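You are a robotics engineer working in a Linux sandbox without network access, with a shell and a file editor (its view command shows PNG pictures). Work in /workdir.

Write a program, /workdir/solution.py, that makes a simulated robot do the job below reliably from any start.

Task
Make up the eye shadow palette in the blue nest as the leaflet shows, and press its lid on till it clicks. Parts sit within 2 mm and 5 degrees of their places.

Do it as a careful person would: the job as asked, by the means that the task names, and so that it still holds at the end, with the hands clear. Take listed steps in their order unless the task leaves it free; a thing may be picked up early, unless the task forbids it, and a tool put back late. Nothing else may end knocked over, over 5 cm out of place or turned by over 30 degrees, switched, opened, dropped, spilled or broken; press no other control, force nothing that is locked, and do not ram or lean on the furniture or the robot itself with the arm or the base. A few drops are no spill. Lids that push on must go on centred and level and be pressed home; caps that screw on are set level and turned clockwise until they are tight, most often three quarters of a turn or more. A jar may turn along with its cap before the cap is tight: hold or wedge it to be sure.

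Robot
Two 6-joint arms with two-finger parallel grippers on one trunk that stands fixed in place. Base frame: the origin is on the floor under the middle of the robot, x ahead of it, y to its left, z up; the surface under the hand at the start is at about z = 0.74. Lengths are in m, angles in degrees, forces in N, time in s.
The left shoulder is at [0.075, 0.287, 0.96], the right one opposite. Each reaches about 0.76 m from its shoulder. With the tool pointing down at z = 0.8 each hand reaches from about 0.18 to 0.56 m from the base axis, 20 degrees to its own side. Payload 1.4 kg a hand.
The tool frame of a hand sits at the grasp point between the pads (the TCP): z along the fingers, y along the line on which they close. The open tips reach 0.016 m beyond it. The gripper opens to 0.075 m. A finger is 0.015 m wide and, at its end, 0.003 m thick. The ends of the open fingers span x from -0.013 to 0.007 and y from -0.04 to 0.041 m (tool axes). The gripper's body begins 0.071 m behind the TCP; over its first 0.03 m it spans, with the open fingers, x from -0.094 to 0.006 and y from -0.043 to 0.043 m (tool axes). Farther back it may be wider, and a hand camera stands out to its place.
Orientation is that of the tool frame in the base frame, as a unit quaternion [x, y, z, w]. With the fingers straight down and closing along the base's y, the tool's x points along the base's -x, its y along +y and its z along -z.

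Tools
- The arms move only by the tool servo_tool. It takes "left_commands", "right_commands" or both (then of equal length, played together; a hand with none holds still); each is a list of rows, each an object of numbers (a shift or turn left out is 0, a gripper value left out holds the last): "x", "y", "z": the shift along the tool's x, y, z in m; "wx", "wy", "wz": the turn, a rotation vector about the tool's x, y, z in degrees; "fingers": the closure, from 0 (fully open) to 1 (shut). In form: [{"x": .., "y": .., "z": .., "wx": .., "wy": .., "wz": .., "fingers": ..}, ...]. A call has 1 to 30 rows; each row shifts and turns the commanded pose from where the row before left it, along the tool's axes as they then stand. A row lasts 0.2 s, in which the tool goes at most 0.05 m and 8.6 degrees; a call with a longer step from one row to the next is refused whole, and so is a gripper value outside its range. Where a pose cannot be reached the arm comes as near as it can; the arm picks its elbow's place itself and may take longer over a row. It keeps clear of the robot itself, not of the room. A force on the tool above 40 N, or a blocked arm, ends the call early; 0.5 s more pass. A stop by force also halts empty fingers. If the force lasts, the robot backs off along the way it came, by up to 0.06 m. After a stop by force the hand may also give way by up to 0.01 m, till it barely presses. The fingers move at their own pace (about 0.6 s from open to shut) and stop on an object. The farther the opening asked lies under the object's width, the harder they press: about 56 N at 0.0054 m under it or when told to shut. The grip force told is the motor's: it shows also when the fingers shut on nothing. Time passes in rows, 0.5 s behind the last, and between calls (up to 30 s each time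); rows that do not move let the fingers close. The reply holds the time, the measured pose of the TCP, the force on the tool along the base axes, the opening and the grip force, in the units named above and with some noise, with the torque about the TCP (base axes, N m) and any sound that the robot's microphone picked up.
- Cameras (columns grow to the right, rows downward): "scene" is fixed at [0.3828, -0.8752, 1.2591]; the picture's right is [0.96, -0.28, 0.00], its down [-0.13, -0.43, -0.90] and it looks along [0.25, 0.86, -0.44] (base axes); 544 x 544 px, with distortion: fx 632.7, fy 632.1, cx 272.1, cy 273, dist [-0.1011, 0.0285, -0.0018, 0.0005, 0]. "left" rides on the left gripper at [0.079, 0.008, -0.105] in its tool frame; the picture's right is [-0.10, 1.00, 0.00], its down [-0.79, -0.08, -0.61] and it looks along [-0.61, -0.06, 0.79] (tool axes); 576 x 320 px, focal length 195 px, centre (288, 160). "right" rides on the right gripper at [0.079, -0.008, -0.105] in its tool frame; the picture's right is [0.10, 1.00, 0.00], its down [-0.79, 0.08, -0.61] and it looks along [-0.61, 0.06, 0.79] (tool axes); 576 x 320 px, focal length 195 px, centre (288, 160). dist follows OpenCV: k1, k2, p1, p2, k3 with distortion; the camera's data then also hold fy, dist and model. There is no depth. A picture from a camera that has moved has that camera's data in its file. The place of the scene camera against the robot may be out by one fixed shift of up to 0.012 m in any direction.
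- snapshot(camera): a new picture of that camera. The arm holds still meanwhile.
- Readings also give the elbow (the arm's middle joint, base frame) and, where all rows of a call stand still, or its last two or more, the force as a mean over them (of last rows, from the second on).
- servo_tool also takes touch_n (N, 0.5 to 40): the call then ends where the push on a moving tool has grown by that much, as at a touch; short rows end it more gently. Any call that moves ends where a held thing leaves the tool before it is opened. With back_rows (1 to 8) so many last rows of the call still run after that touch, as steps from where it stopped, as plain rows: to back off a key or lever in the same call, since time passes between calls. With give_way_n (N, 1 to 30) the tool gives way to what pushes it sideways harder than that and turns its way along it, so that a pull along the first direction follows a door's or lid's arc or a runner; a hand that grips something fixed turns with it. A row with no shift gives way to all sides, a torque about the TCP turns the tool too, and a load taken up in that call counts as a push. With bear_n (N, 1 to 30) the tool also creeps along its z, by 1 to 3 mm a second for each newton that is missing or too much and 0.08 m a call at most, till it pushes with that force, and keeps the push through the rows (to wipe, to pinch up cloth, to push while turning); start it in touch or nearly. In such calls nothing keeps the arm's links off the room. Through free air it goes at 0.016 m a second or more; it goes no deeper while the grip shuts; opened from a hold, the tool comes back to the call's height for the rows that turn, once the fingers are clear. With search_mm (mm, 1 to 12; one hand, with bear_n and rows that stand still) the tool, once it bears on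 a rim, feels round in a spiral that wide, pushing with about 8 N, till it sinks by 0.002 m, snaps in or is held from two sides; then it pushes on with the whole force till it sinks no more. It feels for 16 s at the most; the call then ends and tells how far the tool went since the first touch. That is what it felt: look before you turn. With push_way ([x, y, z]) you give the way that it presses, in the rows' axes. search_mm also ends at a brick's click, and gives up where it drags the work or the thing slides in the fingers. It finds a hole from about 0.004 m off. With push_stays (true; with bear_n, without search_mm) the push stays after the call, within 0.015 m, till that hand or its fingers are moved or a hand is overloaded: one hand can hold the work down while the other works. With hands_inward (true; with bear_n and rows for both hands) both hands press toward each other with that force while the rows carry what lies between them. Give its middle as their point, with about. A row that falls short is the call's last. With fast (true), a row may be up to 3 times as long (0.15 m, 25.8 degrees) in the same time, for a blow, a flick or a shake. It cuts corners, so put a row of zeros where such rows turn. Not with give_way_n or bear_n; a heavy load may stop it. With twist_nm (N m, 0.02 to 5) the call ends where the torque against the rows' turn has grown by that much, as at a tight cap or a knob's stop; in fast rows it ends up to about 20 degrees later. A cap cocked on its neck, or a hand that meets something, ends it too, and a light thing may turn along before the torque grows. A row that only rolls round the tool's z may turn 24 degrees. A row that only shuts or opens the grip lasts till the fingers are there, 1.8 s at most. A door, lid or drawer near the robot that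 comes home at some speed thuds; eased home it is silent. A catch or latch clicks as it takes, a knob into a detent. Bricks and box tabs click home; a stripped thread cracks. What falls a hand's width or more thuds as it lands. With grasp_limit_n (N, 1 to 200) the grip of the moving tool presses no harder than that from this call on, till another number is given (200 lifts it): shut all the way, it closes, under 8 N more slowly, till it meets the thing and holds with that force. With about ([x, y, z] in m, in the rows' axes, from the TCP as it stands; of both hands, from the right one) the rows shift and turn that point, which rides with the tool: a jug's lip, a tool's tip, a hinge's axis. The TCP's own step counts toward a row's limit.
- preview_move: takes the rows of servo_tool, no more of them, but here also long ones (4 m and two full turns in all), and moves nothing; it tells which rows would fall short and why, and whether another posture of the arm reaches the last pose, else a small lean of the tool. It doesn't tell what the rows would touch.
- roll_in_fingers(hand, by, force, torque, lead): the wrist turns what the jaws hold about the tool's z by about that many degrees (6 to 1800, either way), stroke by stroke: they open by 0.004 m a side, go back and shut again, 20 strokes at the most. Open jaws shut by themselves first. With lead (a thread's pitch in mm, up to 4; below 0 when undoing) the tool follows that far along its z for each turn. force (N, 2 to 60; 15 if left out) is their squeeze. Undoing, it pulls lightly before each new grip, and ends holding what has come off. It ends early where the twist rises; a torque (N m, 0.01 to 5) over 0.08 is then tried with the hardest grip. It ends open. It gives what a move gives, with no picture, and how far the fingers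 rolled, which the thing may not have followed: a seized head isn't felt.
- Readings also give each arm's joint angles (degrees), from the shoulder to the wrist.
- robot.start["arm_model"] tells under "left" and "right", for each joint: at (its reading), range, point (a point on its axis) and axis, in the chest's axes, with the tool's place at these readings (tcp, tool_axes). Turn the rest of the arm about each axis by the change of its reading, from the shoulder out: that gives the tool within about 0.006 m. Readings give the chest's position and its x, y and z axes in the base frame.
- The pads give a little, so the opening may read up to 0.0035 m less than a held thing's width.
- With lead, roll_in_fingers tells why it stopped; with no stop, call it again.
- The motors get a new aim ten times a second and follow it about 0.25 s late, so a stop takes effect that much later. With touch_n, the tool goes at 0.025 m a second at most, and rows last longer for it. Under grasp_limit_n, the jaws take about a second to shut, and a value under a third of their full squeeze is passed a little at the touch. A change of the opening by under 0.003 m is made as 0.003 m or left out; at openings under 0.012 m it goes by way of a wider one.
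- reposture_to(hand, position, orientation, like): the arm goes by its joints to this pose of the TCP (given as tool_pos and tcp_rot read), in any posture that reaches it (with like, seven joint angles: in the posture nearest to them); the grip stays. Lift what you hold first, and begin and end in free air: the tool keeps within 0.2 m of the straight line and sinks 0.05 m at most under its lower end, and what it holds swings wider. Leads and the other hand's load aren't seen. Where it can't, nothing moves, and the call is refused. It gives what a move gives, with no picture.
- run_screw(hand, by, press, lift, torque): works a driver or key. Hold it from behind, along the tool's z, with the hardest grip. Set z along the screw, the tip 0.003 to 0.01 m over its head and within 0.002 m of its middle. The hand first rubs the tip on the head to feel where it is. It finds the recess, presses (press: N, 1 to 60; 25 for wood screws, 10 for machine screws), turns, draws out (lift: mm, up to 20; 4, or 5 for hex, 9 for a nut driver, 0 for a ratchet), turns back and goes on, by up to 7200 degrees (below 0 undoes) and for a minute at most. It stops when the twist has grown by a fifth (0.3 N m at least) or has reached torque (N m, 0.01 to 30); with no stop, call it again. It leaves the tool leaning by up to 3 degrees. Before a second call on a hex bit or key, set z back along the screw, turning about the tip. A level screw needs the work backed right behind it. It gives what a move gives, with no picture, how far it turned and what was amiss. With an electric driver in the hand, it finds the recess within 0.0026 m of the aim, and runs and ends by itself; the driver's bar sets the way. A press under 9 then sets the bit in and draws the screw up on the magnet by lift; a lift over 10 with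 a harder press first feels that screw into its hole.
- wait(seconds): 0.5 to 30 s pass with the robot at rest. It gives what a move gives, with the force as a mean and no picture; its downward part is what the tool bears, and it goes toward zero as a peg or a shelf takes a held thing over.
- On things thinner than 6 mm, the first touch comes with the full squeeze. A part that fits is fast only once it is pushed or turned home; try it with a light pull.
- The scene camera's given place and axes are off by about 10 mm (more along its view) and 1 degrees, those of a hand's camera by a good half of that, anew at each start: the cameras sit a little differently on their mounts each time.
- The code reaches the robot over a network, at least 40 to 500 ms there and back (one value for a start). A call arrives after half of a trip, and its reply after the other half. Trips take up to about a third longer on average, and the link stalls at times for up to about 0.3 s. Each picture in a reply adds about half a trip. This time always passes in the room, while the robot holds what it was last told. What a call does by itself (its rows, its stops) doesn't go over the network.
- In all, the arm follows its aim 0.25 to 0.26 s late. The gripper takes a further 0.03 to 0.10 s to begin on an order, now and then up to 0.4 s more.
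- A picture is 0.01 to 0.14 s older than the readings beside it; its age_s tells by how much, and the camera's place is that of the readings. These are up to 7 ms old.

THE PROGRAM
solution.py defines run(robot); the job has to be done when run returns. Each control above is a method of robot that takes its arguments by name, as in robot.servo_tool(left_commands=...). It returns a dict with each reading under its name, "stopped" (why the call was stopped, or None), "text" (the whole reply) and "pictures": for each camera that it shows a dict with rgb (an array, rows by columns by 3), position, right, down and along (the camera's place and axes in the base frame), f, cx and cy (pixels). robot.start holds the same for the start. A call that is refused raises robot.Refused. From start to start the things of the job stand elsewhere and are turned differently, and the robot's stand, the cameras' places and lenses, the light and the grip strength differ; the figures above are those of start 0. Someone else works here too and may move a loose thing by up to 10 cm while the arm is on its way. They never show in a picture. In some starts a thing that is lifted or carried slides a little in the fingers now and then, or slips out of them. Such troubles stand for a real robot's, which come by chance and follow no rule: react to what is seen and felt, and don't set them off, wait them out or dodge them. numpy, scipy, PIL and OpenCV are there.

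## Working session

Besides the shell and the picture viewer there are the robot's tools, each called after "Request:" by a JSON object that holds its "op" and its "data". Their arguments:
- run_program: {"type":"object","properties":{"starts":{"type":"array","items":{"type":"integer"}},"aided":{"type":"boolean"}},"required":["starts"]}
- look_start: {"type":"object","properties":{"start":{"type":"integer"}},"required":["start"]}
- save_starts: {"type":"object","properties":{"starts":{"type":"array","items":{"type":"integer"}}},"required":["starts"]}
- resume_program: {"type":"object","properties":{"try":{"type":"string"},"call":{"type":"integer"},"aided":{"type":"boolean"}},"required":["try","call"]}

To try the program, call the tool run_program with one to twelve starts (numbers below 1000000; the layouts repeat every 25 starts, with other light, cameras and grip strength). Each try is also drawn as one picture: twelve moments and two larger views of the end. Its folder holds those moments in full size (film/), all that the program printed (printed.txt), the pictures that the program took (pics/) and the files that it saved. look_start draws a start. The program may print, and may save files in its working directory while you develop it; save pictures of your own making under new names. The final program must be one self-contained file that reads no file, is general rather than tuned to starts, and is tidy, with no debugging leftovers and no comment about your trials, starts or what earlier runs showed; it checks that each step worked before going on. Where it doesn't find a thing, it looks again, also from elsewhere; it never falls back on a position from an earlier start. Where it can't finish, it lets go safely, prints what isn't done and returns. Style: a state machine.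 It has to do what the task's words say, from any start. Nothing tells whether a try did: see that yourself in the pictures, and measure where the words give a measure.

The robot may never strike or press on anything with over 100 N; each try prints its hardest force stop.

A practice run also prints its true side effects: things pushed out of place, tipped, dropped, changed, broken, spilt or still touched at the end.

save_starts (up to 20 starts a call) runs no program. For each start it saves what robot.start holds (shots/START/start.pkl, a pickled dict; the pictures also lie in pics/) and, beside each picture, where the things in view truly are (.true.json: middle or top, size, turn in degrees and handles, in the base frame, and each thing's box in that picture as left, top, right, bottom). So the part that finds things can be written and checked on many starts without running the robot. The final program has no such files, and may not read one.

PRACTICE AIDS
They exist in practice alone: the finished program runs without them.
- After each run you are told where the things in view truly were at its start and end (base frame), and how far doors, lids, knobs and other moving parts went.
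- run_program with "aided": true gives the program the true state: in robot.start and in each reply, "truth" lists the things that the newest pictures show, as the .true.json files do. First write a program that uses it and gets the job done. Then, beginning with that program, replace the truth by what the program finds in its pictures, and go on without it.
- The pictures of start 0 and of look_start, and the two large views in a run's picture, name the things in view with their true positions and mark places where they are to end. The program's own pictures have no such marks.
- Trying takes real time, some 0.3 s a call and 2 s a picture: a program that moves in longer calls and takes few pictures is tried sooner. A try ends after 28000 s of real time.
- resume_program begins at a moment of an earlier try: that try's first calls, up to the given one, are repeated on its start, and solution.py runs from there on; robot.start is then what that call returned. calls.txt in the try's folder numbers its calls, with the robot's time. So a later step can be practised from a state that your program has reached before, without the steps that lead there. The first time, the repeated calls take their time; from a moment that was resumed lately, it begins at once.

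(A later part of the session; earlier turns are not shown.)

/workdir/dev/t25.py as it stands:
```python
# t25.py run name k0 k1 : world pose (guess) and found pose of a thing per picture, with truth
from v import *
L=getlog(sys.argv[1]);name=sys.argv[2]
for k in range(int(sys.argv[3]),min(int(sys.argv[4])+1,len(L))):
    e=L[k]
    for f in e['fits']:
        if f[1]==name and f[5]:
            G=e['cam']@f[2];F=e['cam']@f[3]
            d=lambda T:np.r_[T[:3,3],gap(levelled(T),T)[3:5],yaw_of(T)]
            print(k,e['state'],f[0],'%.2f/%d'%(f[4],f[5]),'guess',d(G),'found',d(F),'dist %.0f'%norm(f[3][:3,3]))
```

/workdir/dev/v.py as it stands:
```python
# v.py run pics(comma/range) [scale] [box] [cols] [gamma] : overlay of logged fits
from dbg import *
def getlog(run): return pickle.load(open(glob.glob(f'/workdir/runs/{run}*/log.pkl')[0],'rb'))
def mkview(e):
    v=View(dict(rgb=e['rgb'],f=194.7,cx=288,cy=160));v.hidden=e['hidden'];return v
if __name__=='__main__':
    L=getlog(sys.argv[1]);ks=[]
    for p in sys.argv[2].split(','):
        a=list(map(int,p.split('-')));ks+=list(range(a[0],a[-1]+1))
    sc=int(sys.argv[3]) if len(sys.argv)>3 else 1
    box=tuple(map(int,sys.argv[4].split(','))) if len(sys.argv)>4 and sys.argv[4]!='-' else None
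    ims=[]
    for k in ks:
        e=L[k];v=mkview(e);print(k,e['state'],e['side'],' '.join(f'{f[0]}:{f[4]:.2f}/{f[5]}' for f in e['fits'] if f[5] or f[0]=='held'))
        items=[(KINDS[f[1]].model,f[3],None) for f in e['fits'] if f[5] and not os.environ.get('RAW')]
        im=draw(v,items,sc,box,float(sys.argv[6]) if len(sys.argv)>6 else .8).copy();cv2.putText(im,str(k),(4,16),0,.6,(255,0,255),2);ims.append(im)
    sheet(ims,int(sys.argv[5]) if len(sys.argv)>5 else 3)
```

```bash
cd /workdir/dev; python v.py 037_start16 28-33,39,77,80 1 - 3; python t25.py 037_start16 cream 0 82 | cut -c1-190; grep -e width ../runs/037_start16/dev.txt | head -8
```

```text
28 bring insert left held:0.93/299 nest:0.97/327 case:0.99/137
29 bring insert left held:0.97/310 nest:0.98/320 case:0.99/135
30 bring insert left held:0.97/311 nest:1.00/296 case:1.00/113
31 inspect insert left nest:0.94/307 case:0.48/79 insert:0.27/135
32 inspect insert left nest:0.97/424 case:0.44/76 insert:1.00/394 cream:1.00/31
33 inspect insert left nest:1.00/330 case:0.58/56 insert:0.96/300 cream:1.00/26
39 search insert left nest:0.93/325 case:0.46/74 cream:1.00/22 insert:0.97/195
77 approach cream left nest:0.97/427 case:0.71/36 insert:1.00/419 cream:1.00/35
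80 approach cream left nest:0.93/347 case:0.92/75 insert:0.94/418 cream:1.00/22
5 search applicator cream 0.94/18 guess [437.99 -88.38 769.     0.     0.   130.  ] found [434.   -79.86 758.09   0.75   1.58 137.89] dist 364
7 survey None cream 0.24/6 guess [428.63 -81.95 768.16  -0.26   0.22 138.21] found [429.72 -85.91 772.25  -1.36   0.17 137.6 ] dist 256
17 inspect case cream 0.30/9 guess [425.8  -76.28 768.8    0.61   0.24 137.27] found [425.93 -87.41 778.8    0.21   0.2  136.83] dist 147
32 inspect insert cream 1.00/31 guess [427.67 -76.7  769.79   0.85   0.5  137.47] found [436.96 -49.3  761.12   2.42  -1.   136.85] dist 184
33 inspect insert cream 1.00/26 guess [436.17 -54.17 755.08   0.62  -0.36 135.99] found [436.05 -49.71 763.84   2.8    1.35 136.72] dist 245
34 inspect insert cream 1.00/29 guess [437.38 -50.59 756.97   0.69  -0.47 136.52] found [436.34 -48.34 759.85   1.3   -0.95 136.37] dist 189
35 approach insert cream 0.98/52 guess [435.15 -50.18 756.62   0.99  -0.89 136.57] found [433.39 -49.8  762.26   0.47  -0.66 137.05] dist 163
36 approach insert cream 0.98/58 guess [434.83 -52.66 756.11   0.64  -0.72 136.51] found [433.13 -51.95 761.59  -0.05  -0.76 136.81] dist 150
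37 approach insert cream 0.96/64 guess [434.49 -51.85 756.48   0.27  -0.64 136.72] found [432.82 -51.19 761.21  -0.44  -1.12 137.01] dist 133
38 approach insert cream 0.96/64 guess [435.03 -51.07 756.58   0.32  -0.8  136.89] found [433.44 -50.38 761.15  -0.31  -0.99 137.09] dist 133
39 search insert cream 1.00/22 guess [436.6  -51.5  756.87   0.02  -0.84 136.89] found [435.61 -51.22 758.35  -0.38  -1.43 136.93] dist 293
40 inspect insert cream 1.00/22 guess [435.16 -51.25 756.44   0.1   -1.23 136.95] found [433.76 -50.52 759.02  -0.44  -1.71 137.01] dist 292
41 inspect insert cream 1.00/13 guess [435.22 -50.75 757.22  -0.01  -1.01 137.31] found [435.49 -49.53 758.29   0.67   0.35 137.26] dist 296
42 inspect insert cream 1.00/33 guess [434.84 -52.39 757.09   0.28  -1.1  137.  ] found [433.93 -49.36 760.36   1.98  -0.73 137.  ] dist 191
43 inspect insert cream 1.00/25 guess [433.69 -52.13 757.64   0.01  -1.07 136.98] found [434.74 -49.59 764.46   1.82  -0.35 137.04] dist 245
47 search insert cream 1.00/14 guess [435.77 -49.28 756.61   0.46  -0.99 137.04] found [435.38 -48.74 757.88   1.4   -0.9  136.94] dist 330
48 inspect insert cream 1.00/14 guess [433.64 -51.14 756.8    0.47  -1.26 136.9 ] found [433.33 -50.89 757.46   0.95  -1.35 136.83] dist 331
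49 inspect insert cream 1.00/17 guess [434.86 -50.19 756.94   0.76  -1.2  137.01] found [435.07 -49.05 760.73   0.69  -0.29 136.99] dist 243
50 inspect insert cream 1.00/17 guess [433.15 -52.81 757.66   0.55  -0.98 136.69] found [433.23 -51.89 758.61   0.32   0.01 136.59] dist 235
51 inspect insert cream 1.00/13 guess [433.57 -50.42 757.26   0.8   -1.26 136.93] found [433.81 -49.13 760.78   0.77  -0.41 136.8 ] dist 243
52 approach insert cream 0.98/45 guess [431.69 -52.35 756.62   0.6   -1.22 136.6 ] found [429.55 -52.2  762.93   0.1   -0.62 136.72] dist 172
53 approach insert cream 0.98/50 guess [432.35 -51.07 756.75   0.52  -1.2  136.76] found [430.41 -51.1  762.09   0.23  -0.79 136.93] dist 153
54 approach insert cream 0.96/56 guess [432.85 -51.18 756.44   0.3   -1.24 136.9 ] found [430.8  -51.11 760.87   0.04  -0.83 136.99] dist 133
55 approach insert cream 0.96/55 guess [433.84 -50.89 756.52   0.38  -1.23 137.07] found [431.88 -50.53 761.05  -0.05  -0.87 137.23] dist 136
56 approach insert cream 0.98/57 guess [432.02 -51.17 756.55   0.38  -1.24 136.8 ] found [429.99 -51.15 761.19  -0.07  -0.88 136.95] dist 134
57 search insert cream 1.00/22 guess [434.97 -51.44 756.59   0.19  -1.04 136.93] found [433.64 -50.75 759.11  -0.18  -1.46 136.94] dist 291
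58 inspect insert cream 0.84/19 guess [432.52 -51.16 757.05   0.25  -1.2  137.02] found [432.1  -51.06 757.76   0.01  -1.39 137.01] dist 293
59 inspect insert cream 1.00/13 guess [433.12 -51.44 756.7    0.21  -1.18 137.22] found [433.24 -50.04 757.93   0.33  -0.34 137.17] dist 294
60 inspect insert cream 1.00/33 guess [432.86 -52.82 757.42   0.33  -1.12 136.81] found [431.78 -49.23 761.34   0.77  -1.02 136.71] dist 189
61 inspect insert cream 1.00/25 guess [431.85 -51.49 757.24  -0.01  -1.24 136.91] found [432.87 -49.04 764.1    0.76  -0.61 136.94] dist 244
65 search insert cream 1.00/14 guess [434.66 -50.01 755.67   0.12  -1.24 137.15] found [434.4  -49.34 756.4    0.8   -1.59 137.04] dist 333
66 inspect insert cream 1.00/14 guess [432.92 -50.5  757.     0.44  -1.33 136.87] found [432.6  -49.89 757.79   1.12  -1.63 136.76] dist 332
67 inspect insert cream 1.00/15 guess [433.66 -49.8  758.03   0.68  -1.35 137.04] found [434.02 -48.66 761.1    0.67  -0.94 136.98] dist 244
68 inspect insert cream 1.00/17 guess [433.27 -52.63 757.16   0.42  -1.25 136.71] found [433.06 -51.12 758.53   0.33  -0.43 136.71] dist 233
69 inspect insert cream 1.00/12 guess [433.39 -49.94 758.39   0.82  -1.34 137.08] found [433.79 -48.88 760.48   0.83  -1.14 137.04] dist 243
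70 approach insert cream 0.98/51 guess [430.94 -52.35 756.34   0.44  -1.51 136.61] found [429.46 -51.62 762.11   0.32  -1.21 136.61] dist 168
71 approach insert cream 0.98/59 guess [432.41 -50.72 756.58   0.45  -1.5  137.01] found [430.75 -50.01 761.56   0.13  -1.16 137.09] dist 147
72 approach insert cream 0.96/64 guess [432.21 -50.79 756.7    0.43  -1.5  136.9 ] found [430.57 -50.13 761.29   0.2   -1.53 136.9 ] dist 132
73 approach insert cream 0.98/65 guess [433.02 -49.78 756.58   0.4   -1.5  136.92] found [431.38 -49.13 761.19   0.06  -1.28 136.95] dist 131
74 search insert cream 1.00/22 guess [434.41 -50.64 756.59   0.27  -1.33 136.9 ] found [433.44 -50.5  758.06   0.25  -1.47 136.95] dist 292
75 inspect insert cream 0.89/20 guess [432.83 -50.61 756.48   0.26  -1.58 137.05] found [432.16 -50.39 757.44   0.26  -1.7  137.03] dist 293
76 inspect insert cream 1.00/13 guess [433.32 -50.88 755.95   0.48  -1.64 137.21] found [433.25 -49.36 757.22   1.09  -1.19 137.14] dist 294
77 approach cream cream 1.00/35 guess [432.85 -51.56 757.73   0.18  -1.51 136.98] found [430.27 -48.64 761.84   0.12  -1.71 136.91] dist 161
78 approach cream cream 0.98/35 guess [432.46 -50.76 756.48   0.45  -1.65 137.22] found [429.87 -48.15 759.93   0.38  -3.07 137.04] dist 146
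79 approach cream cream 1.00/22 guess [432.99 -50.2  756.72   0.35  -1.68 136.98] found [430.01 -47.18 759.71   0.69  -1.88 136.85] dist 135
80 approach cream cream 1.00/22 guess [432.9  -50.02 756.63   0.45  -1.67 137.  ] found [429.65 -46.54 759.92   0.97  -1.92 137.02] dist 137
81 approach cream cream 1.00/22 guess [432.69 -50.52 756.51   0.48  -1.72 136.92] found [429.59 -47.33 759.55   0.71  -1.92 136.94] dist 136
82 approach cream cream 1.00/22 guess [432.72 -50.21 756.66   0.47  -1.77 137.  ] found [429.67 -47.13 759.66   0.5   -1.93 137.03] dist 135
  width 55.2 25.7
  width 47.9 31.0
  width 54.9 53.0
  width 54.9 53.1
  width 54.9 53.1
  width 54.9 52.9
  width 54.9 53.2
```

View /tmp/a.png

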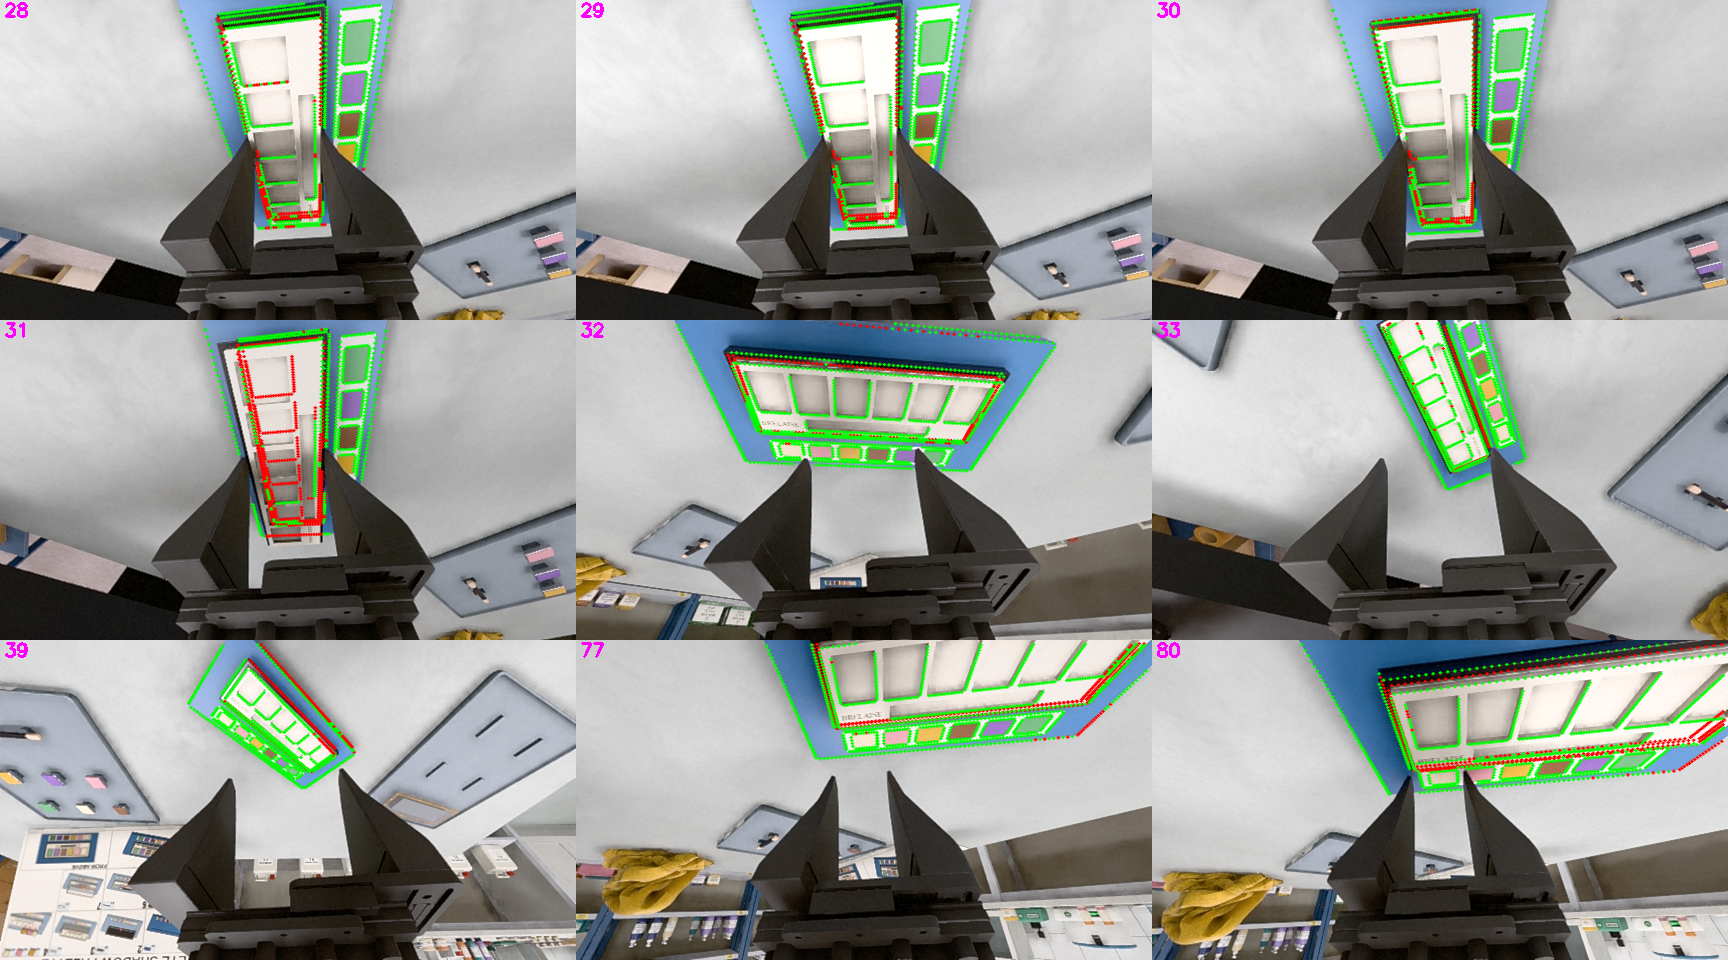

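```bash
cd /workdir; ls; wc -l src/*.py; cat dev/build.sh; cat dev/tail.py
```

```text
dev
pics
runs
shots
solution.py
src
start0
  125 src/a_geometry.py
   70 src/b_arm_model.py
  166 src/c_fit.py
  159 src/d_models.py
  122 src/e_world.py
  151 src/f_arm.py
  105 src/g_find.py
   93 src/h_plan.py
  145 src/i_sight.py
  441 src/j_job.py
 1577 total
#!/bin/bash
# build.sh [final]  : concatenates src into solution.py (with dev tail unless final)
cd /workdir
if [ "$1" = final ]; then cat src/*.py | grep -v -e 'TRACE(' -e '# DEV' | python dev/strip.py > solution.py
else (cat src/*.py; echo "STATES_='survey search approach grasp bring put_aside inspect press finish give_up'.split()"; cat dev/tail.py; [ -n "$1" ] && cat "$1") > solution.py; fi
python -c "import ast;ast.parse(open('solution.py').read())"

# ---- dev tail
import pickle as _pk, traceback as _tb
np.set_printoptions(precision=1, suppress=True, linewidth=170)
_LOG = []
import builtins as _bi
_OUT = open('dev.txt', 'w')
def print(*a):
    _bi.print(*a, file=_OUT, flush=True)
    if not str(a[0]).startswith((' ', '[')): _bi.print(*[str(x)[-300:] for x in a])
_look = Arm.look
def _l(self):
    v = _look(self); _LOG.append(dict(side=self.side, rgb=np.clip(v.rgb, 0, 255).astype('u1'), hidden=v.hidden, cam=self.camera, mount=self.mount, q=self.q, opening=self.opening, fits=[], state=_STATE[0], truth=_TRUTH[0], call=_N[0])); return v
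Arm.look = _l
_STATE = ['']; _TRUTH = [None]; _N = [0]
def TRACE(view, name, kind, guess, found):
    _LOG[-1]['fits'].append((name, kind, guess, found.T, found.share, found.count, found.cov))
class _R:
    def __init__(s, r): s._r = r; s.start = r.start; s.Refused = r.Refused
    def __getattr__(s, n):
        def f(**k):
            o = getattr(s._r, n)(**k); _N[0] += 1
            if n == 'snapshot': _TRUTH[0] = [t for t in o.get('truth', []) if 'palette' in t['name'] or 'shadow' in t['name']]
            if o.get('stopped'): print('   STOP', _N[0], o['stopped'])
            for line in o.get('text', '').split('\n'):
                if 'sound' in line.lower() or 'heard' in line.lower() or 'short' in line: print('   SOUND', _N[0], line[:300])
            return o
        return f
def _wrap(name):
    fn = getattr(Job, name)
    def g(self, *a):
        _STATE[0] = name + ' ' + str(self.wanted if name == 'search' else self.part); print('[%s c%d p%d]' % (_STATE[0], _N[0], len(_LOG))); return fn(self, *a)
    setattr(Job, name, g)
for _n in list(Job.__dict__):
    if _n in STATES_: _wrap(_n)
_MOVES = []
_send = Arm.send
def _s(self, rows, **o):
    c, l = self.command.copy(), self.lag.copy(); r = _send(self, rows, **o)
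    _MOVES.append((self.side, _N[0], _STATE[0], c, l, self.q.copy(), r, sys._getframe(2).f_code.co_name, self.reply[self.side + '_force'])); return r
Arm.send = _s
import sys
_run = run
def run(robot):
    try: _run(_R(robot))
    except Exception: print(_tb.format_exc())
    _pk.dump(_LOG, open('log.pkl', 'wb')); _pk.dump(_MOVES, open('moves.pkl', 'wb'))
```

```bash
cd /workdir; cat src/j_job.py
```

```text
# ---------------------------------------------------------------- the job

PINCH = 4.6
DETOUR_COST = 14.0
LOOKOUTS = [(x, y) for x in (300, 430, 560) for y in (-360, -180, 0, 180, 360)]
NUDGED = spread(0.5, 0.5, 0, 0, 0, 0.3)
LET_GO = spread(1.5, 1.5, 2.0, 4, 4, 3)
SEATED = spread(0.5, 0.5, 0.1, 0.1, 0.1, 0.3)


class Job:
    """The state machine. Each state does one step, checks it and returns the next state."""

    def __init__(self, robot):
        self.world = World()
        self.sight = Sight(self.world)
        self.arms = [Arm(robot, self.world, side) for side in SIDE]
        self.done, self.doubted, self.trays, self.attempts, self.tries = [], [], [], [], collections.Counter()
        self.whereabouts = {name: (430, 0) if name == "nest" else (520, 320 if kind.length > 100 else -320) for name, kind in KINDS.items()}
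        self.part = self.wanted = self.plan = self.arm = None
        self.direct, self.turn, self.lead, self.landings, self.rise = True, 0, np.zeros(3), 0, 0.0

    def count_try(self, what, limit):
        self.tries[self.part, what] += 1
        if self.tries[self.part, what] > limit:
            raise Stuck(f"too many tries to {what} the {self.part or 'palette'}")

    def take_over(self, arm):
        """Parks the other hand, so that this one has the table to itself."""
        for other in self.arms:
            park = flat(290, SIDE[other.side] * 380, 950, 0) @ DOWN
            if other is not arm and norm((other.tool - park)[:3, 3]) > 60:
                other.travel(park, step=45)
        self.arm = arm

    def look_at(self, points, nearest, arms=(), anew=False):
        """Moves the loaded hand, or else the better placed one, to see the points; tells whether it could."""
        arms = arms or [arm for arm in self.arms if arm.load] or self.arms
        options = [(*vantage(arm, points, nearest, anew), arm) for arm in arms]
        _, tool, arm = min(options, key=lambda o: o[0] + 8 * (o[2] is not self.arm) - SIDE[o[2].side] * points[:, 1].mean() / 15)
        if tool is not None:
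            self.take_over(arm)
            arm.travel(tool, opening=None if arm.load else WIDEST)
        return tool is not None and (arm.calibrated or arm.calibrate(arm.look()))

    def outline_of(self, name, margin=0):
        return carry(self.world.pose(name), rectangle(KINDS[name].length + 2 * margin, KINDS[name].width + 2 * margin))

    def missing(self, name):
        """Gives up what is known of a thing's place, and goes on to look for it."""
        if self.world.knows(name):
            self.whereabouts[name] = self.world.pose(name)[:2, 3]
        self.sight.lose(name)
        self.wanted = name
        return self.search

    def take_stock(self, wanted, close=False):
        """Brings what is known up to date with the hand's picture; gives the places that look like the wanted thing."""
        world, arm = self.world, self.arm
        view, seen = self.sight.observe(arm)
        for name in set(world.poses) - world.nested - seen:
            T = inv(arm.camera) @ world.pose(name)
            if norm(T[:3, 3]) < 350 and in_frame(view, T, name):
                self.sight.lose(name)
        unknown = [name for name in KINDS if name not in world.poses and not (arm.load and arm.load.name == name)]
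        return {name: self.sight.discover(arm, view, name, close and name == wanted) for name in unknown}[wanted]

    def look_at_part(self):
        """Looks at the part to be taken; if it is not as it was, finds it anew and gives the state to go on with."""
        view, seen = self.sight.observe(self.arm)
        if self.part in seen:
            return None
        search = self.missing(self.part)
        self.sight.discover(self.arm, view, self.part, close=True)
        return self.choose if self.world.knows(self.part) else search

    def lying(self):
        """The part's pose as the fingers meet it: a thin part is taken from above, however it leans."""
        T = self.world.pose(self.part)
        return levelled(T) if KINDS[self.part].thin else T

    def lies_awkwardly(self):
        """Whether the part is thin and cannot be gripped to a known depth where it is."""
        T = self.world.pose(self.part)
        return KINDS[self.part].thin and (tilt_of(T) > 12 or self.world.over_nest(self.part, T))

    def hindrance(self, pick):
        """What speaks against a grip as the part lies: things under the fingertips, a slant, and failed attempts."""
        world, tips = self.world, pick.goal @ pick.grip.tool @ TIP
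        feet = [carry(tips, rectangle(14, 9, y=side * (pick.grip.span / 2 + 5))) for side in (1, -1)]
        others = [name for name in KINDS if name != self.part and world.knows(name) and world.pose(name)[2, 3] > tips[2, 3] + 1.5]
        cost = 20 * sum(overlap(foot, self.outline_of(name)) for foot in feet for name in others)
        cost += 12 * sum(norm((tips - other)[:3, 3]) < 12 and abs(tips[:3, 1] @ other[:3, 1]) > 0.85 for other in self.attempts)
        if KINDS[self.part].thin:
            tool = inv(world.pose(self.part)) @ tips @ inv(TIP)
            eye = (tool @ pick.arm.mount)[:3, 3]
            cost += 80 * max(abs(tool[2, 1]) - 0.15, 0) + 60 * max(0.7 - eye[2] / norm(eye), 0)
        return cost

    def at_part(self, height):
        """The tool pose this high over the planned grip."""
        return shift(z=height) @ self.lying() @ self.plan.grip.tool

    def seats(self):
        return [levelled(self.world.seat(self.part)) @ rz(turn) for turn in KINDS[self.part].turns]

    def free_spots(self):
        """Poses on the bare table at which the part can be put down."""
        world, kind = self.world, KINDS[self.part]
        taken = self.trays + [self.outline_of(name, 8) for name in KINDS if world.knows(name) and name != self.part]
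        taken += [] if world.knows("nest") else [rectangle(300, 300, *self.whereabouts["nest"])]
        places = itertools.product(range(440, 270, -32), range(-360, 361, 60), range(0, 360, 30))
        spots = (flat(x, y, TABLE + kind.height, yaw) for x, y, yaw in places)
        room = rectangle(kind.length + 50, kind.width + 50)
        return [spot for spot in spots if not any(overlap(carry(spot, room), other) for other in taken)]

    def over_seat(self, height, aside=(0, 0, 0)):
        """The tool pose that holds the part's foot this high over the rim of its seat."""
        x, y, yaw = self.lead + aside
        seat = levelled(self.world.seat(self.part)) @ flat(x, y, KINDS[self.part].sink + height, yaw)
        return seat @ rz(self.turn) @ inv(self.arm.load.T)

    def seat_in_reach(self):
        """Chooses which way round the held part goes in; tells whether the arm can put it there."""
        arm = self.arm
        costs = {turn: strain(arm, self.world.seat(self.part) @ rz(turn) @ inv(arm.load.T), 1.5) for turn in KINDS[self.part].turns}
        self.turn = min(costs, key=costs.get)
        return costs[self.turn] < np.inf

    def held_off_seat(self):
        return self.world.off_seat(self.part, self.arm.tool @ self.arm.load.T)

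    def correct_aim(self):
        """Learns from how far beside its aim the arm has come down."""
        arm, seat = self.arm, inv(self.world.seat(self.part))
        asked, reached = (seat @ tool @ arm.load.T for tool in (arm.aim, arm.tool))
        miss = np.r_[(reached - asked)[:2, 3], wrap(yaw_of(reached) - yaw_of(asked))]
        self.landings += 1
        self.lead = np.clip(self.lead - max(1 / (self.landings + 0.3), 0.35) * (miss + self.lead), -5, 5)

    def is_seated(self, name):
        kind = KINDS[name]
        off = self.world.off_seat(name, self.world.pose(name))
        print("  lies ", name, to_vector(off))  # DEV
        height = off[2, 3] if kind.small else carry(off, kind.corners[:4])[:, 2].max()
        return np.abs(off[:2, 3]).max() < 2.2 and abs(yaw_of(off)) < 5 and height < (3.2 if name == "lid" else 0.45 * kind.sink)

    def watch(self, needed=("nest",)):
        """Looks at the held part and the nest; gives the state that deals with it if either is gone."""
        arm, span = self.arm, self.plan.grip.span
        seen = self.sight.observe(arm, ["nest"] + self.done)[1]
        if (self.part not in seen or arm.opening < span - 3) and not arm.grips(span):
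            print(f"The {self.part} left the fingers.")
            self.whereabouts[self.part], arm.load = arm.tool[:2, 3], None
            self.let_go(10)
            return self.choose
        return next((self.missing(name) for name in needed if name not in seen), None)

    def let_go(self, wider):
        arm = self.arm
        arm.set_fingers(arm.opening + wider)
        arm.load = None
        aim = arm.aim
        if not arm.go(shift(z=22) @ aim, shift(z=42) @ aim):
            arm.go(shift(z=42) @ aim)

    # ------------------------------------------------------------ states

    def survey(self):
        """Finds the nest and, by what lies on them, the two trays; lets each hand see the nest."""
        world = self.world
        for name in ("nest", "insert", "applicator"):
            if not world.knows(name):
                return self.missing(name)
        for arm in sorted(self.arms, key=lambda arm: arm is not self.arm):
            if self.look_at(self.outline_of("nest"), 220, [arm]) and "nest" not in self.sight.observe(arm)[1]:
                return self.missing("nest")
        for name, beyond in (("insert", 0), ("applicator", 80)):
            T = levelled(world.pose(name))
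            self.trays.append(carry(T, rectangle(240, 280, y=beyond * np.sign(T[0, 1]))))
        return self.choose

    def search(self):
        """Looks for the wanted thing from one place after another, and closer at what is like it."""
        name, world = self.wanted, self.world
        self.count_try("find what is needed for", 12)
        start, kind, tried = self.whereabouts[name], KINDS[name], []
        for x, y in [start] + sorted(LOOKOUTS, key=lambda spot: norm(np.subtract(spot, start))):
            if not self.look_at(rectangle(200, 200, x, y, 760), 290):
                continue
            for place in self.take_stock(name)[:2]:
                if world.knows(name) or any(norm((place - other)[:2, 3]) < 15 for other in tried):
                    continue
                tried.append(place)
                if self.look_at(carry(place, rectangle(kind.length + 40, kind.width + 40)), 160):
                    self.take_stock(name, close=True)
            if world.knows(name):
                return self.bring if self.arm.load else self.choose if self.trays else self.survey
        raise Stuck(f"the {name} is nowhere to be seen")

    def choose(self):
        """Picks the next part, and the hand and grip that carry it to its seat or to a place for a new grip."""
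        world = self.world
        self.part = part = next((name for name in PARTS if name not in self.done), None)
        if part is None:
            return self.press
        for name in ("nest", part):
            if not world.knows(name):
                return self.missing(name)
        self.count_try("reach", 12)
        if part not in world.nested and norm(world.off_seat(part, world.pose(part))[:3, 3]) < 8:
            self.doubted.append(part)
        if self.doubted:
            return self.inspect
        picks = by_cost(pick._replace(cost=pick.cost + self.hindrance(pick)) for pick in holds(self.arms, part, [self.lying()]))
        upright = [] if self.lies_awkwardly() else [pick for pick in picks if abs(pick.grip.cant) <= 6]
        self.plan, self.direct = best_carry(upright, self.seats()), True
        if self.plan.cost > DETOUR_COST:
            detour = best_detour(picks, holds(self.arms, part, self.seats()), self.free_spots())
            if detour.cost + DETOUR_COST * (1 + self.tries[part, "put aside"]) < self.plan.cost:
                self.plan, self.direct = detour, False
        if self.plan is NO_PLAN:
            return self.missing(part)
        print("  plan", self.plan.arm.side, round(self.plan.cost), self.direct, self.plan.grip.key, self.plan.goal[:2, 3])  # DEV
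        return self.approach

    def approach(self):
        """Brings the open fingers just over the part, by sight."""
        arm = self.plan.arm
        self.take_over(arm)
        self.attempts.append(self.at_part(0) @ TIP)
        self.rise = 0.5
        arm.travel(self.at_part(42), opening=min(self.plan.grip.span + 10, WIDEST))
        for height in (20, 12, 12, 12, 12, 12):
            trouble = self.look_at_part()
            if trouble or strain(arm, self.at_part(0), 2.5) == np.inf:
                return trouble or self.choose
            arm.lower(self.at_part(height))
            print("  hover", gap(self.at_part(height) @ TIP, arm.tool @ TIP)[:3], arm.lag)  # DEV
            if height == 12 and arm.is_at(self.at_part(height), (4.5, 2.5, 4)):
                return self.feel if KINDS[self.part].thin and not self.lies_awkwardly() else self.centre
        return self.choose

    def feel(self):
        """Lowers the fingertips onto the floor beside a thin part, to know how deep they will grip it."""
        part, arm = self.part, self.arm
        trouble = self.look_at_part()
        if trouble:
            return trouble
        on_stand = self.world.pose(part)[2, 3] > KINDS[part].stand - 5
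        arm.land(self.at_part(0), OVERTRAVEL + (11 if on_stand else 3))
        if self.sight.felt_floor(arm, part):
            return self.centre
        arm.go(self.at_part(30))
        return self.missing(part)

    def centre(self):
        """Corrects the open fingers' place until they stand evenly round the part, at the right depth."""
        arm = self.arm
        for patience in np.arange(1, 2.5, 0.2):
            arm.lower(self.at_part(self.rise))
            trouble = self.look_at_part()
            print("  off", 0 if trouble else gap(self.at_part(self.rise) @ TIP, arm.tool @ TIP))  # DEV
            if trouble or arm.is_at(self.at_part(self.rise), patience * np.array([2.5, 1.5, 1])):
                return trouble or self.grasp
        arm.go(self.at_part(30))
        return self.choose

    def grasp(self):
        """Shuts the fingers, checks the grip's width and depth, and lifts the part straight up."""
        arm, part, span = self.arm, self.part, self.plan.grip.span
        self.count_try("grip", 14)
        arm.set_fingers(span - PINCH)
        print("  width", round(arm.opening, 1), arm.reply[arm.side + "_grasp_force"])  # DEV
        if not arm.grips(span):
            self.let_go(14)
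            return self.missing(part)
        aim = arm.aim
        arm.go(shift(z=-OVERTRAVEL) @ aim, step=3)
        too_high = (arm.tool @ TIP - self.at_part(0) @ TIP)[2, 3]
        print("  rise", (arm.tool @ TIP - self.at_part(0) @ TIP)[:3, 3])  # DEV
        if abs(too_high) > (1.3 if KINDS[part].thin else 2.0):
            arm.go(aim)
            arm.set_fingers(span + 10)
            self.rise = np.clip(self.rise - 0.5 * too_high, -1.5, 2)
            return self.centre
        held = inv(arm.tool) @ self.lying()
        held[1, 3] = 0
        self.sight.lose(part)
        arm.load, self.attempts = Load(part, held), []
        arm.go(shift(z=16) @ aim, shift(z=34) @ aim)
        return self.watch(needed=()) or (self.bring if self.direct else self.put_aside)

    def put_aside(self):
        """Sets the part down on the table, where it can be taken with a grip that reaches its seat."""
        arm = self.arm
        self.count_try("put aside", 5)
        held = self.plan._replace(cost=0.0, grip=self.plan.grip._replace(tool=inv(arm.load.T)))
        spot = best_detour([held], holds(self.arms, self.part, self.seats()), self.free_spots()).goal
        if spot is None:
            raise Stuck(f"the seat of the {self.part} is out of reach")
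        print("  spot", spot[:2, 3], round(yaw_of(spot)))  # DEV
        return self.set_down(spot) or self.choose

    def set_down(self, spot):
        arm = self.arm
        arm.travel(shift(z=30) @ spot @ inv(arm.load.T), step=22)
        trouble = self.watch(needed=())
        if trouble:
            return trouble
        tool = spot @ inv(arm.load.T)
        arm.land(shift(z=max(TABLE - arm.lowest_tip(tool), 0)) @ tool)
        self.world.put(self.part, spot @ shift(*gap(spot, arm.tool @ arm.load.T)[:2]), spread(3, 3, 1, 1, 1, 3))
        self.let_go(12)
        self.sight.observe(arm)

    def bring(self):
        """Carries the part over its seat, if the grip reaches there."""
        arm, kind = self.arm, KINDS[self.part]
        self.lead, self.landings = np.zeros(3), 0
        if not self.seat_in_reach():
            return self.put_aside
        arm.travel(self.over_seat(30), step=22)
        for hand in self.arms:
            hand.clicked = False
        for lowerings in range(5):
            trouble = self.watch()
            if trouble or not self.seat_in_reach():
                return trouble or self.put_aside
            print("  over ", gap(self.over_seat(10 if lowerings else 30, kind.border) @ TIP, arm.tool @ TIP)[:3], arm.lag)  # DEV
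            if lowerings and arm.is_at(self.over_seat(10, kind.border), 4.5):
                break
            arm.lower(self.over_seat(10, kind.border))
        print("  in hand", to_vector(arm.load.T @ self.plan.grip.tool))  # DEV
        return self.gauge if kind.thin else self.insert

    def gauge(self):
        """Rests a thin part on the border beside its seat, which tells exactly how far down it is held."""
        arm, kind = self.arm, KINDS[self.part]
        self.count_try("seat", 60)
        arm.land(self.over_seat(0, kind.border), 7)
        trouble = self.watch()
        if trouble:
            return trouble
        print("  gauge", to_vector(self.held_off_seat()))  # DEV
        x, y, z = self.held_off_seat()[:3, 3] - (0, kind.border[1], kind.sink)
        self.correct_aim()
        if max(abs(x), abs(y)) > 3.5 and self.landings < 4:
            return self.gauge
        arm.load.move_along_ray(arm.tool, arm.mount, np.clip(z, -3, 3.5))
        return self.insert

    def insert(self):
        """Lowers the part into its seat; if it stays on the rim, corrects the aim for another try."""
        arm, kind = self.arm, KINDS[self.part]
        self.count_try("seat", 60)
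        arm.land(self.over_seat(0), kind.sink + 3.5)
        self.world.loosen("nest", NUDGED)
        trouble = self.watch()
        if trouble:
            return trouble
        off = self.held_off_seat()
        print("  down ", to_vector(off), carry(off, kind.corners[:4])[:, 2].max().round(1), self.lead)  # DEV
        stop = max(0, kind.sink - kind.height + (arm.tool @ arm.load.T)[2, 3] - arm.lowest_tip(arm.tool))
        if carry(off, kind.corners[:4])[:, 2].max() < (kind.sink + stop) / 2 + 0.3 and np.abs(off[:2, 3]).max() < 2.5:
            self.let_go(4)
            self.world.put(self.part, self.world.seat(self.part), LET_GO, nested=True)
            self.doubted = [name for name in self.done if KINDS[name].thin and self.part == "applicator"] + [self.part]
            return self.inspect
        self.correct_aim()
        if self.landings < 16:
            return self.gauge if kind.thin and self.landings == 8 else self.insert
        self.doubted = list(self.done)
        return self.put_aside

    def inspect(self):
        """Checks that the doubted parts lie in their seats: from more than one side, unless one was just put there."""
        world, arm = self.world, self.arm
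        names, self.doubted = self.doubted, []
        views = 1 if names == [self.part] and self.part in world.nested else 2
        for name in names:
            world.put(name, world.pose(name), LET_GO, nested=True)
        seen = collections.Counter(self.sight.observe(arm)[1])
        for _ in range(3):
            if all(seen[name] >= views and self.is_seated(name) for name in names):
                break
            if self.look_at(np.vstack([self.outline_of(name, 12) for name in names]), 150, [arm], anew=True):
                seen.update(self.sight.observe(arm)[1])
        self.done = [name for name in self.done if name not in names]
        for name in names:
            if not seen[name]:
                self.whereabouts[name] = world.pose(name)[:2, 3]
                self.sight.lose(name)
            elif self.is_seated(name):
                self.done.append(name)
                if name != "lid":
                    world.pin(name, world.seat(name), SEATED)
        return self.choose

    def press(self):
        """Presses on the middle of the lid with shut fingers until it clicks."""
        world = self.world
        self.count_try("press", 4)
        tools = (rz(heading) @ DOWN @ ry(-lean) @ inv(TIP) for heading in range(0, 360, 30) for lean in (0, 8, 16))
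        options = [(arm, tool) for tool in tools for arm in self.arms]
        top = levelled(world.pose("lid"))
        arm, tool = min(options, key=lambda o: strain(o[0], top @ o[1]) + tilt_of(o[1] @ DOWN) ** 2 / 20 + 3 * (o[0] is not self.arm))
        self.take_over(arm)
        arm.travel(shift(z=25) @ top @ tool, opening=15)
        if "nest" not in self.sight.observe(arm)[1]:
            return self.missing("nest")
        arm.land(levelled(world.pose("lid")) @ tool)
        arm.press_till_click()
        self.sight.observe(arm)  # DEV
        self.is_seated("lid")  # DEV
        return self.finish if any(arm.clicked for arm in self.arms) else self.press

    def give_up(self):
        """Puts down what is held, and tells what is left undone."""
        arm = self.arm
        if arm and arm.load:
            spot = min(self.free_spots(), key=lambda T: strain(arm, T @ inv(arm.load.T)))
            self.set_down(spot)
        print("Not done:", ", ".join([name for name in PARTS if name not in self.done] + ["pressing the lid on"]))
        return self.finish

    def finish(self):
        """Takes both hands out of the way."""
        self.take_over(None)


def run(robot):
    job = Job(robot)
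    state = job.survey
    while state:
        try:
            state = state()
        except (Stuck, robot.Refused) as reason:
            print("Stopped:", reason)
            state = None if state in (job.give_up, job.finish) else job.give_up
```

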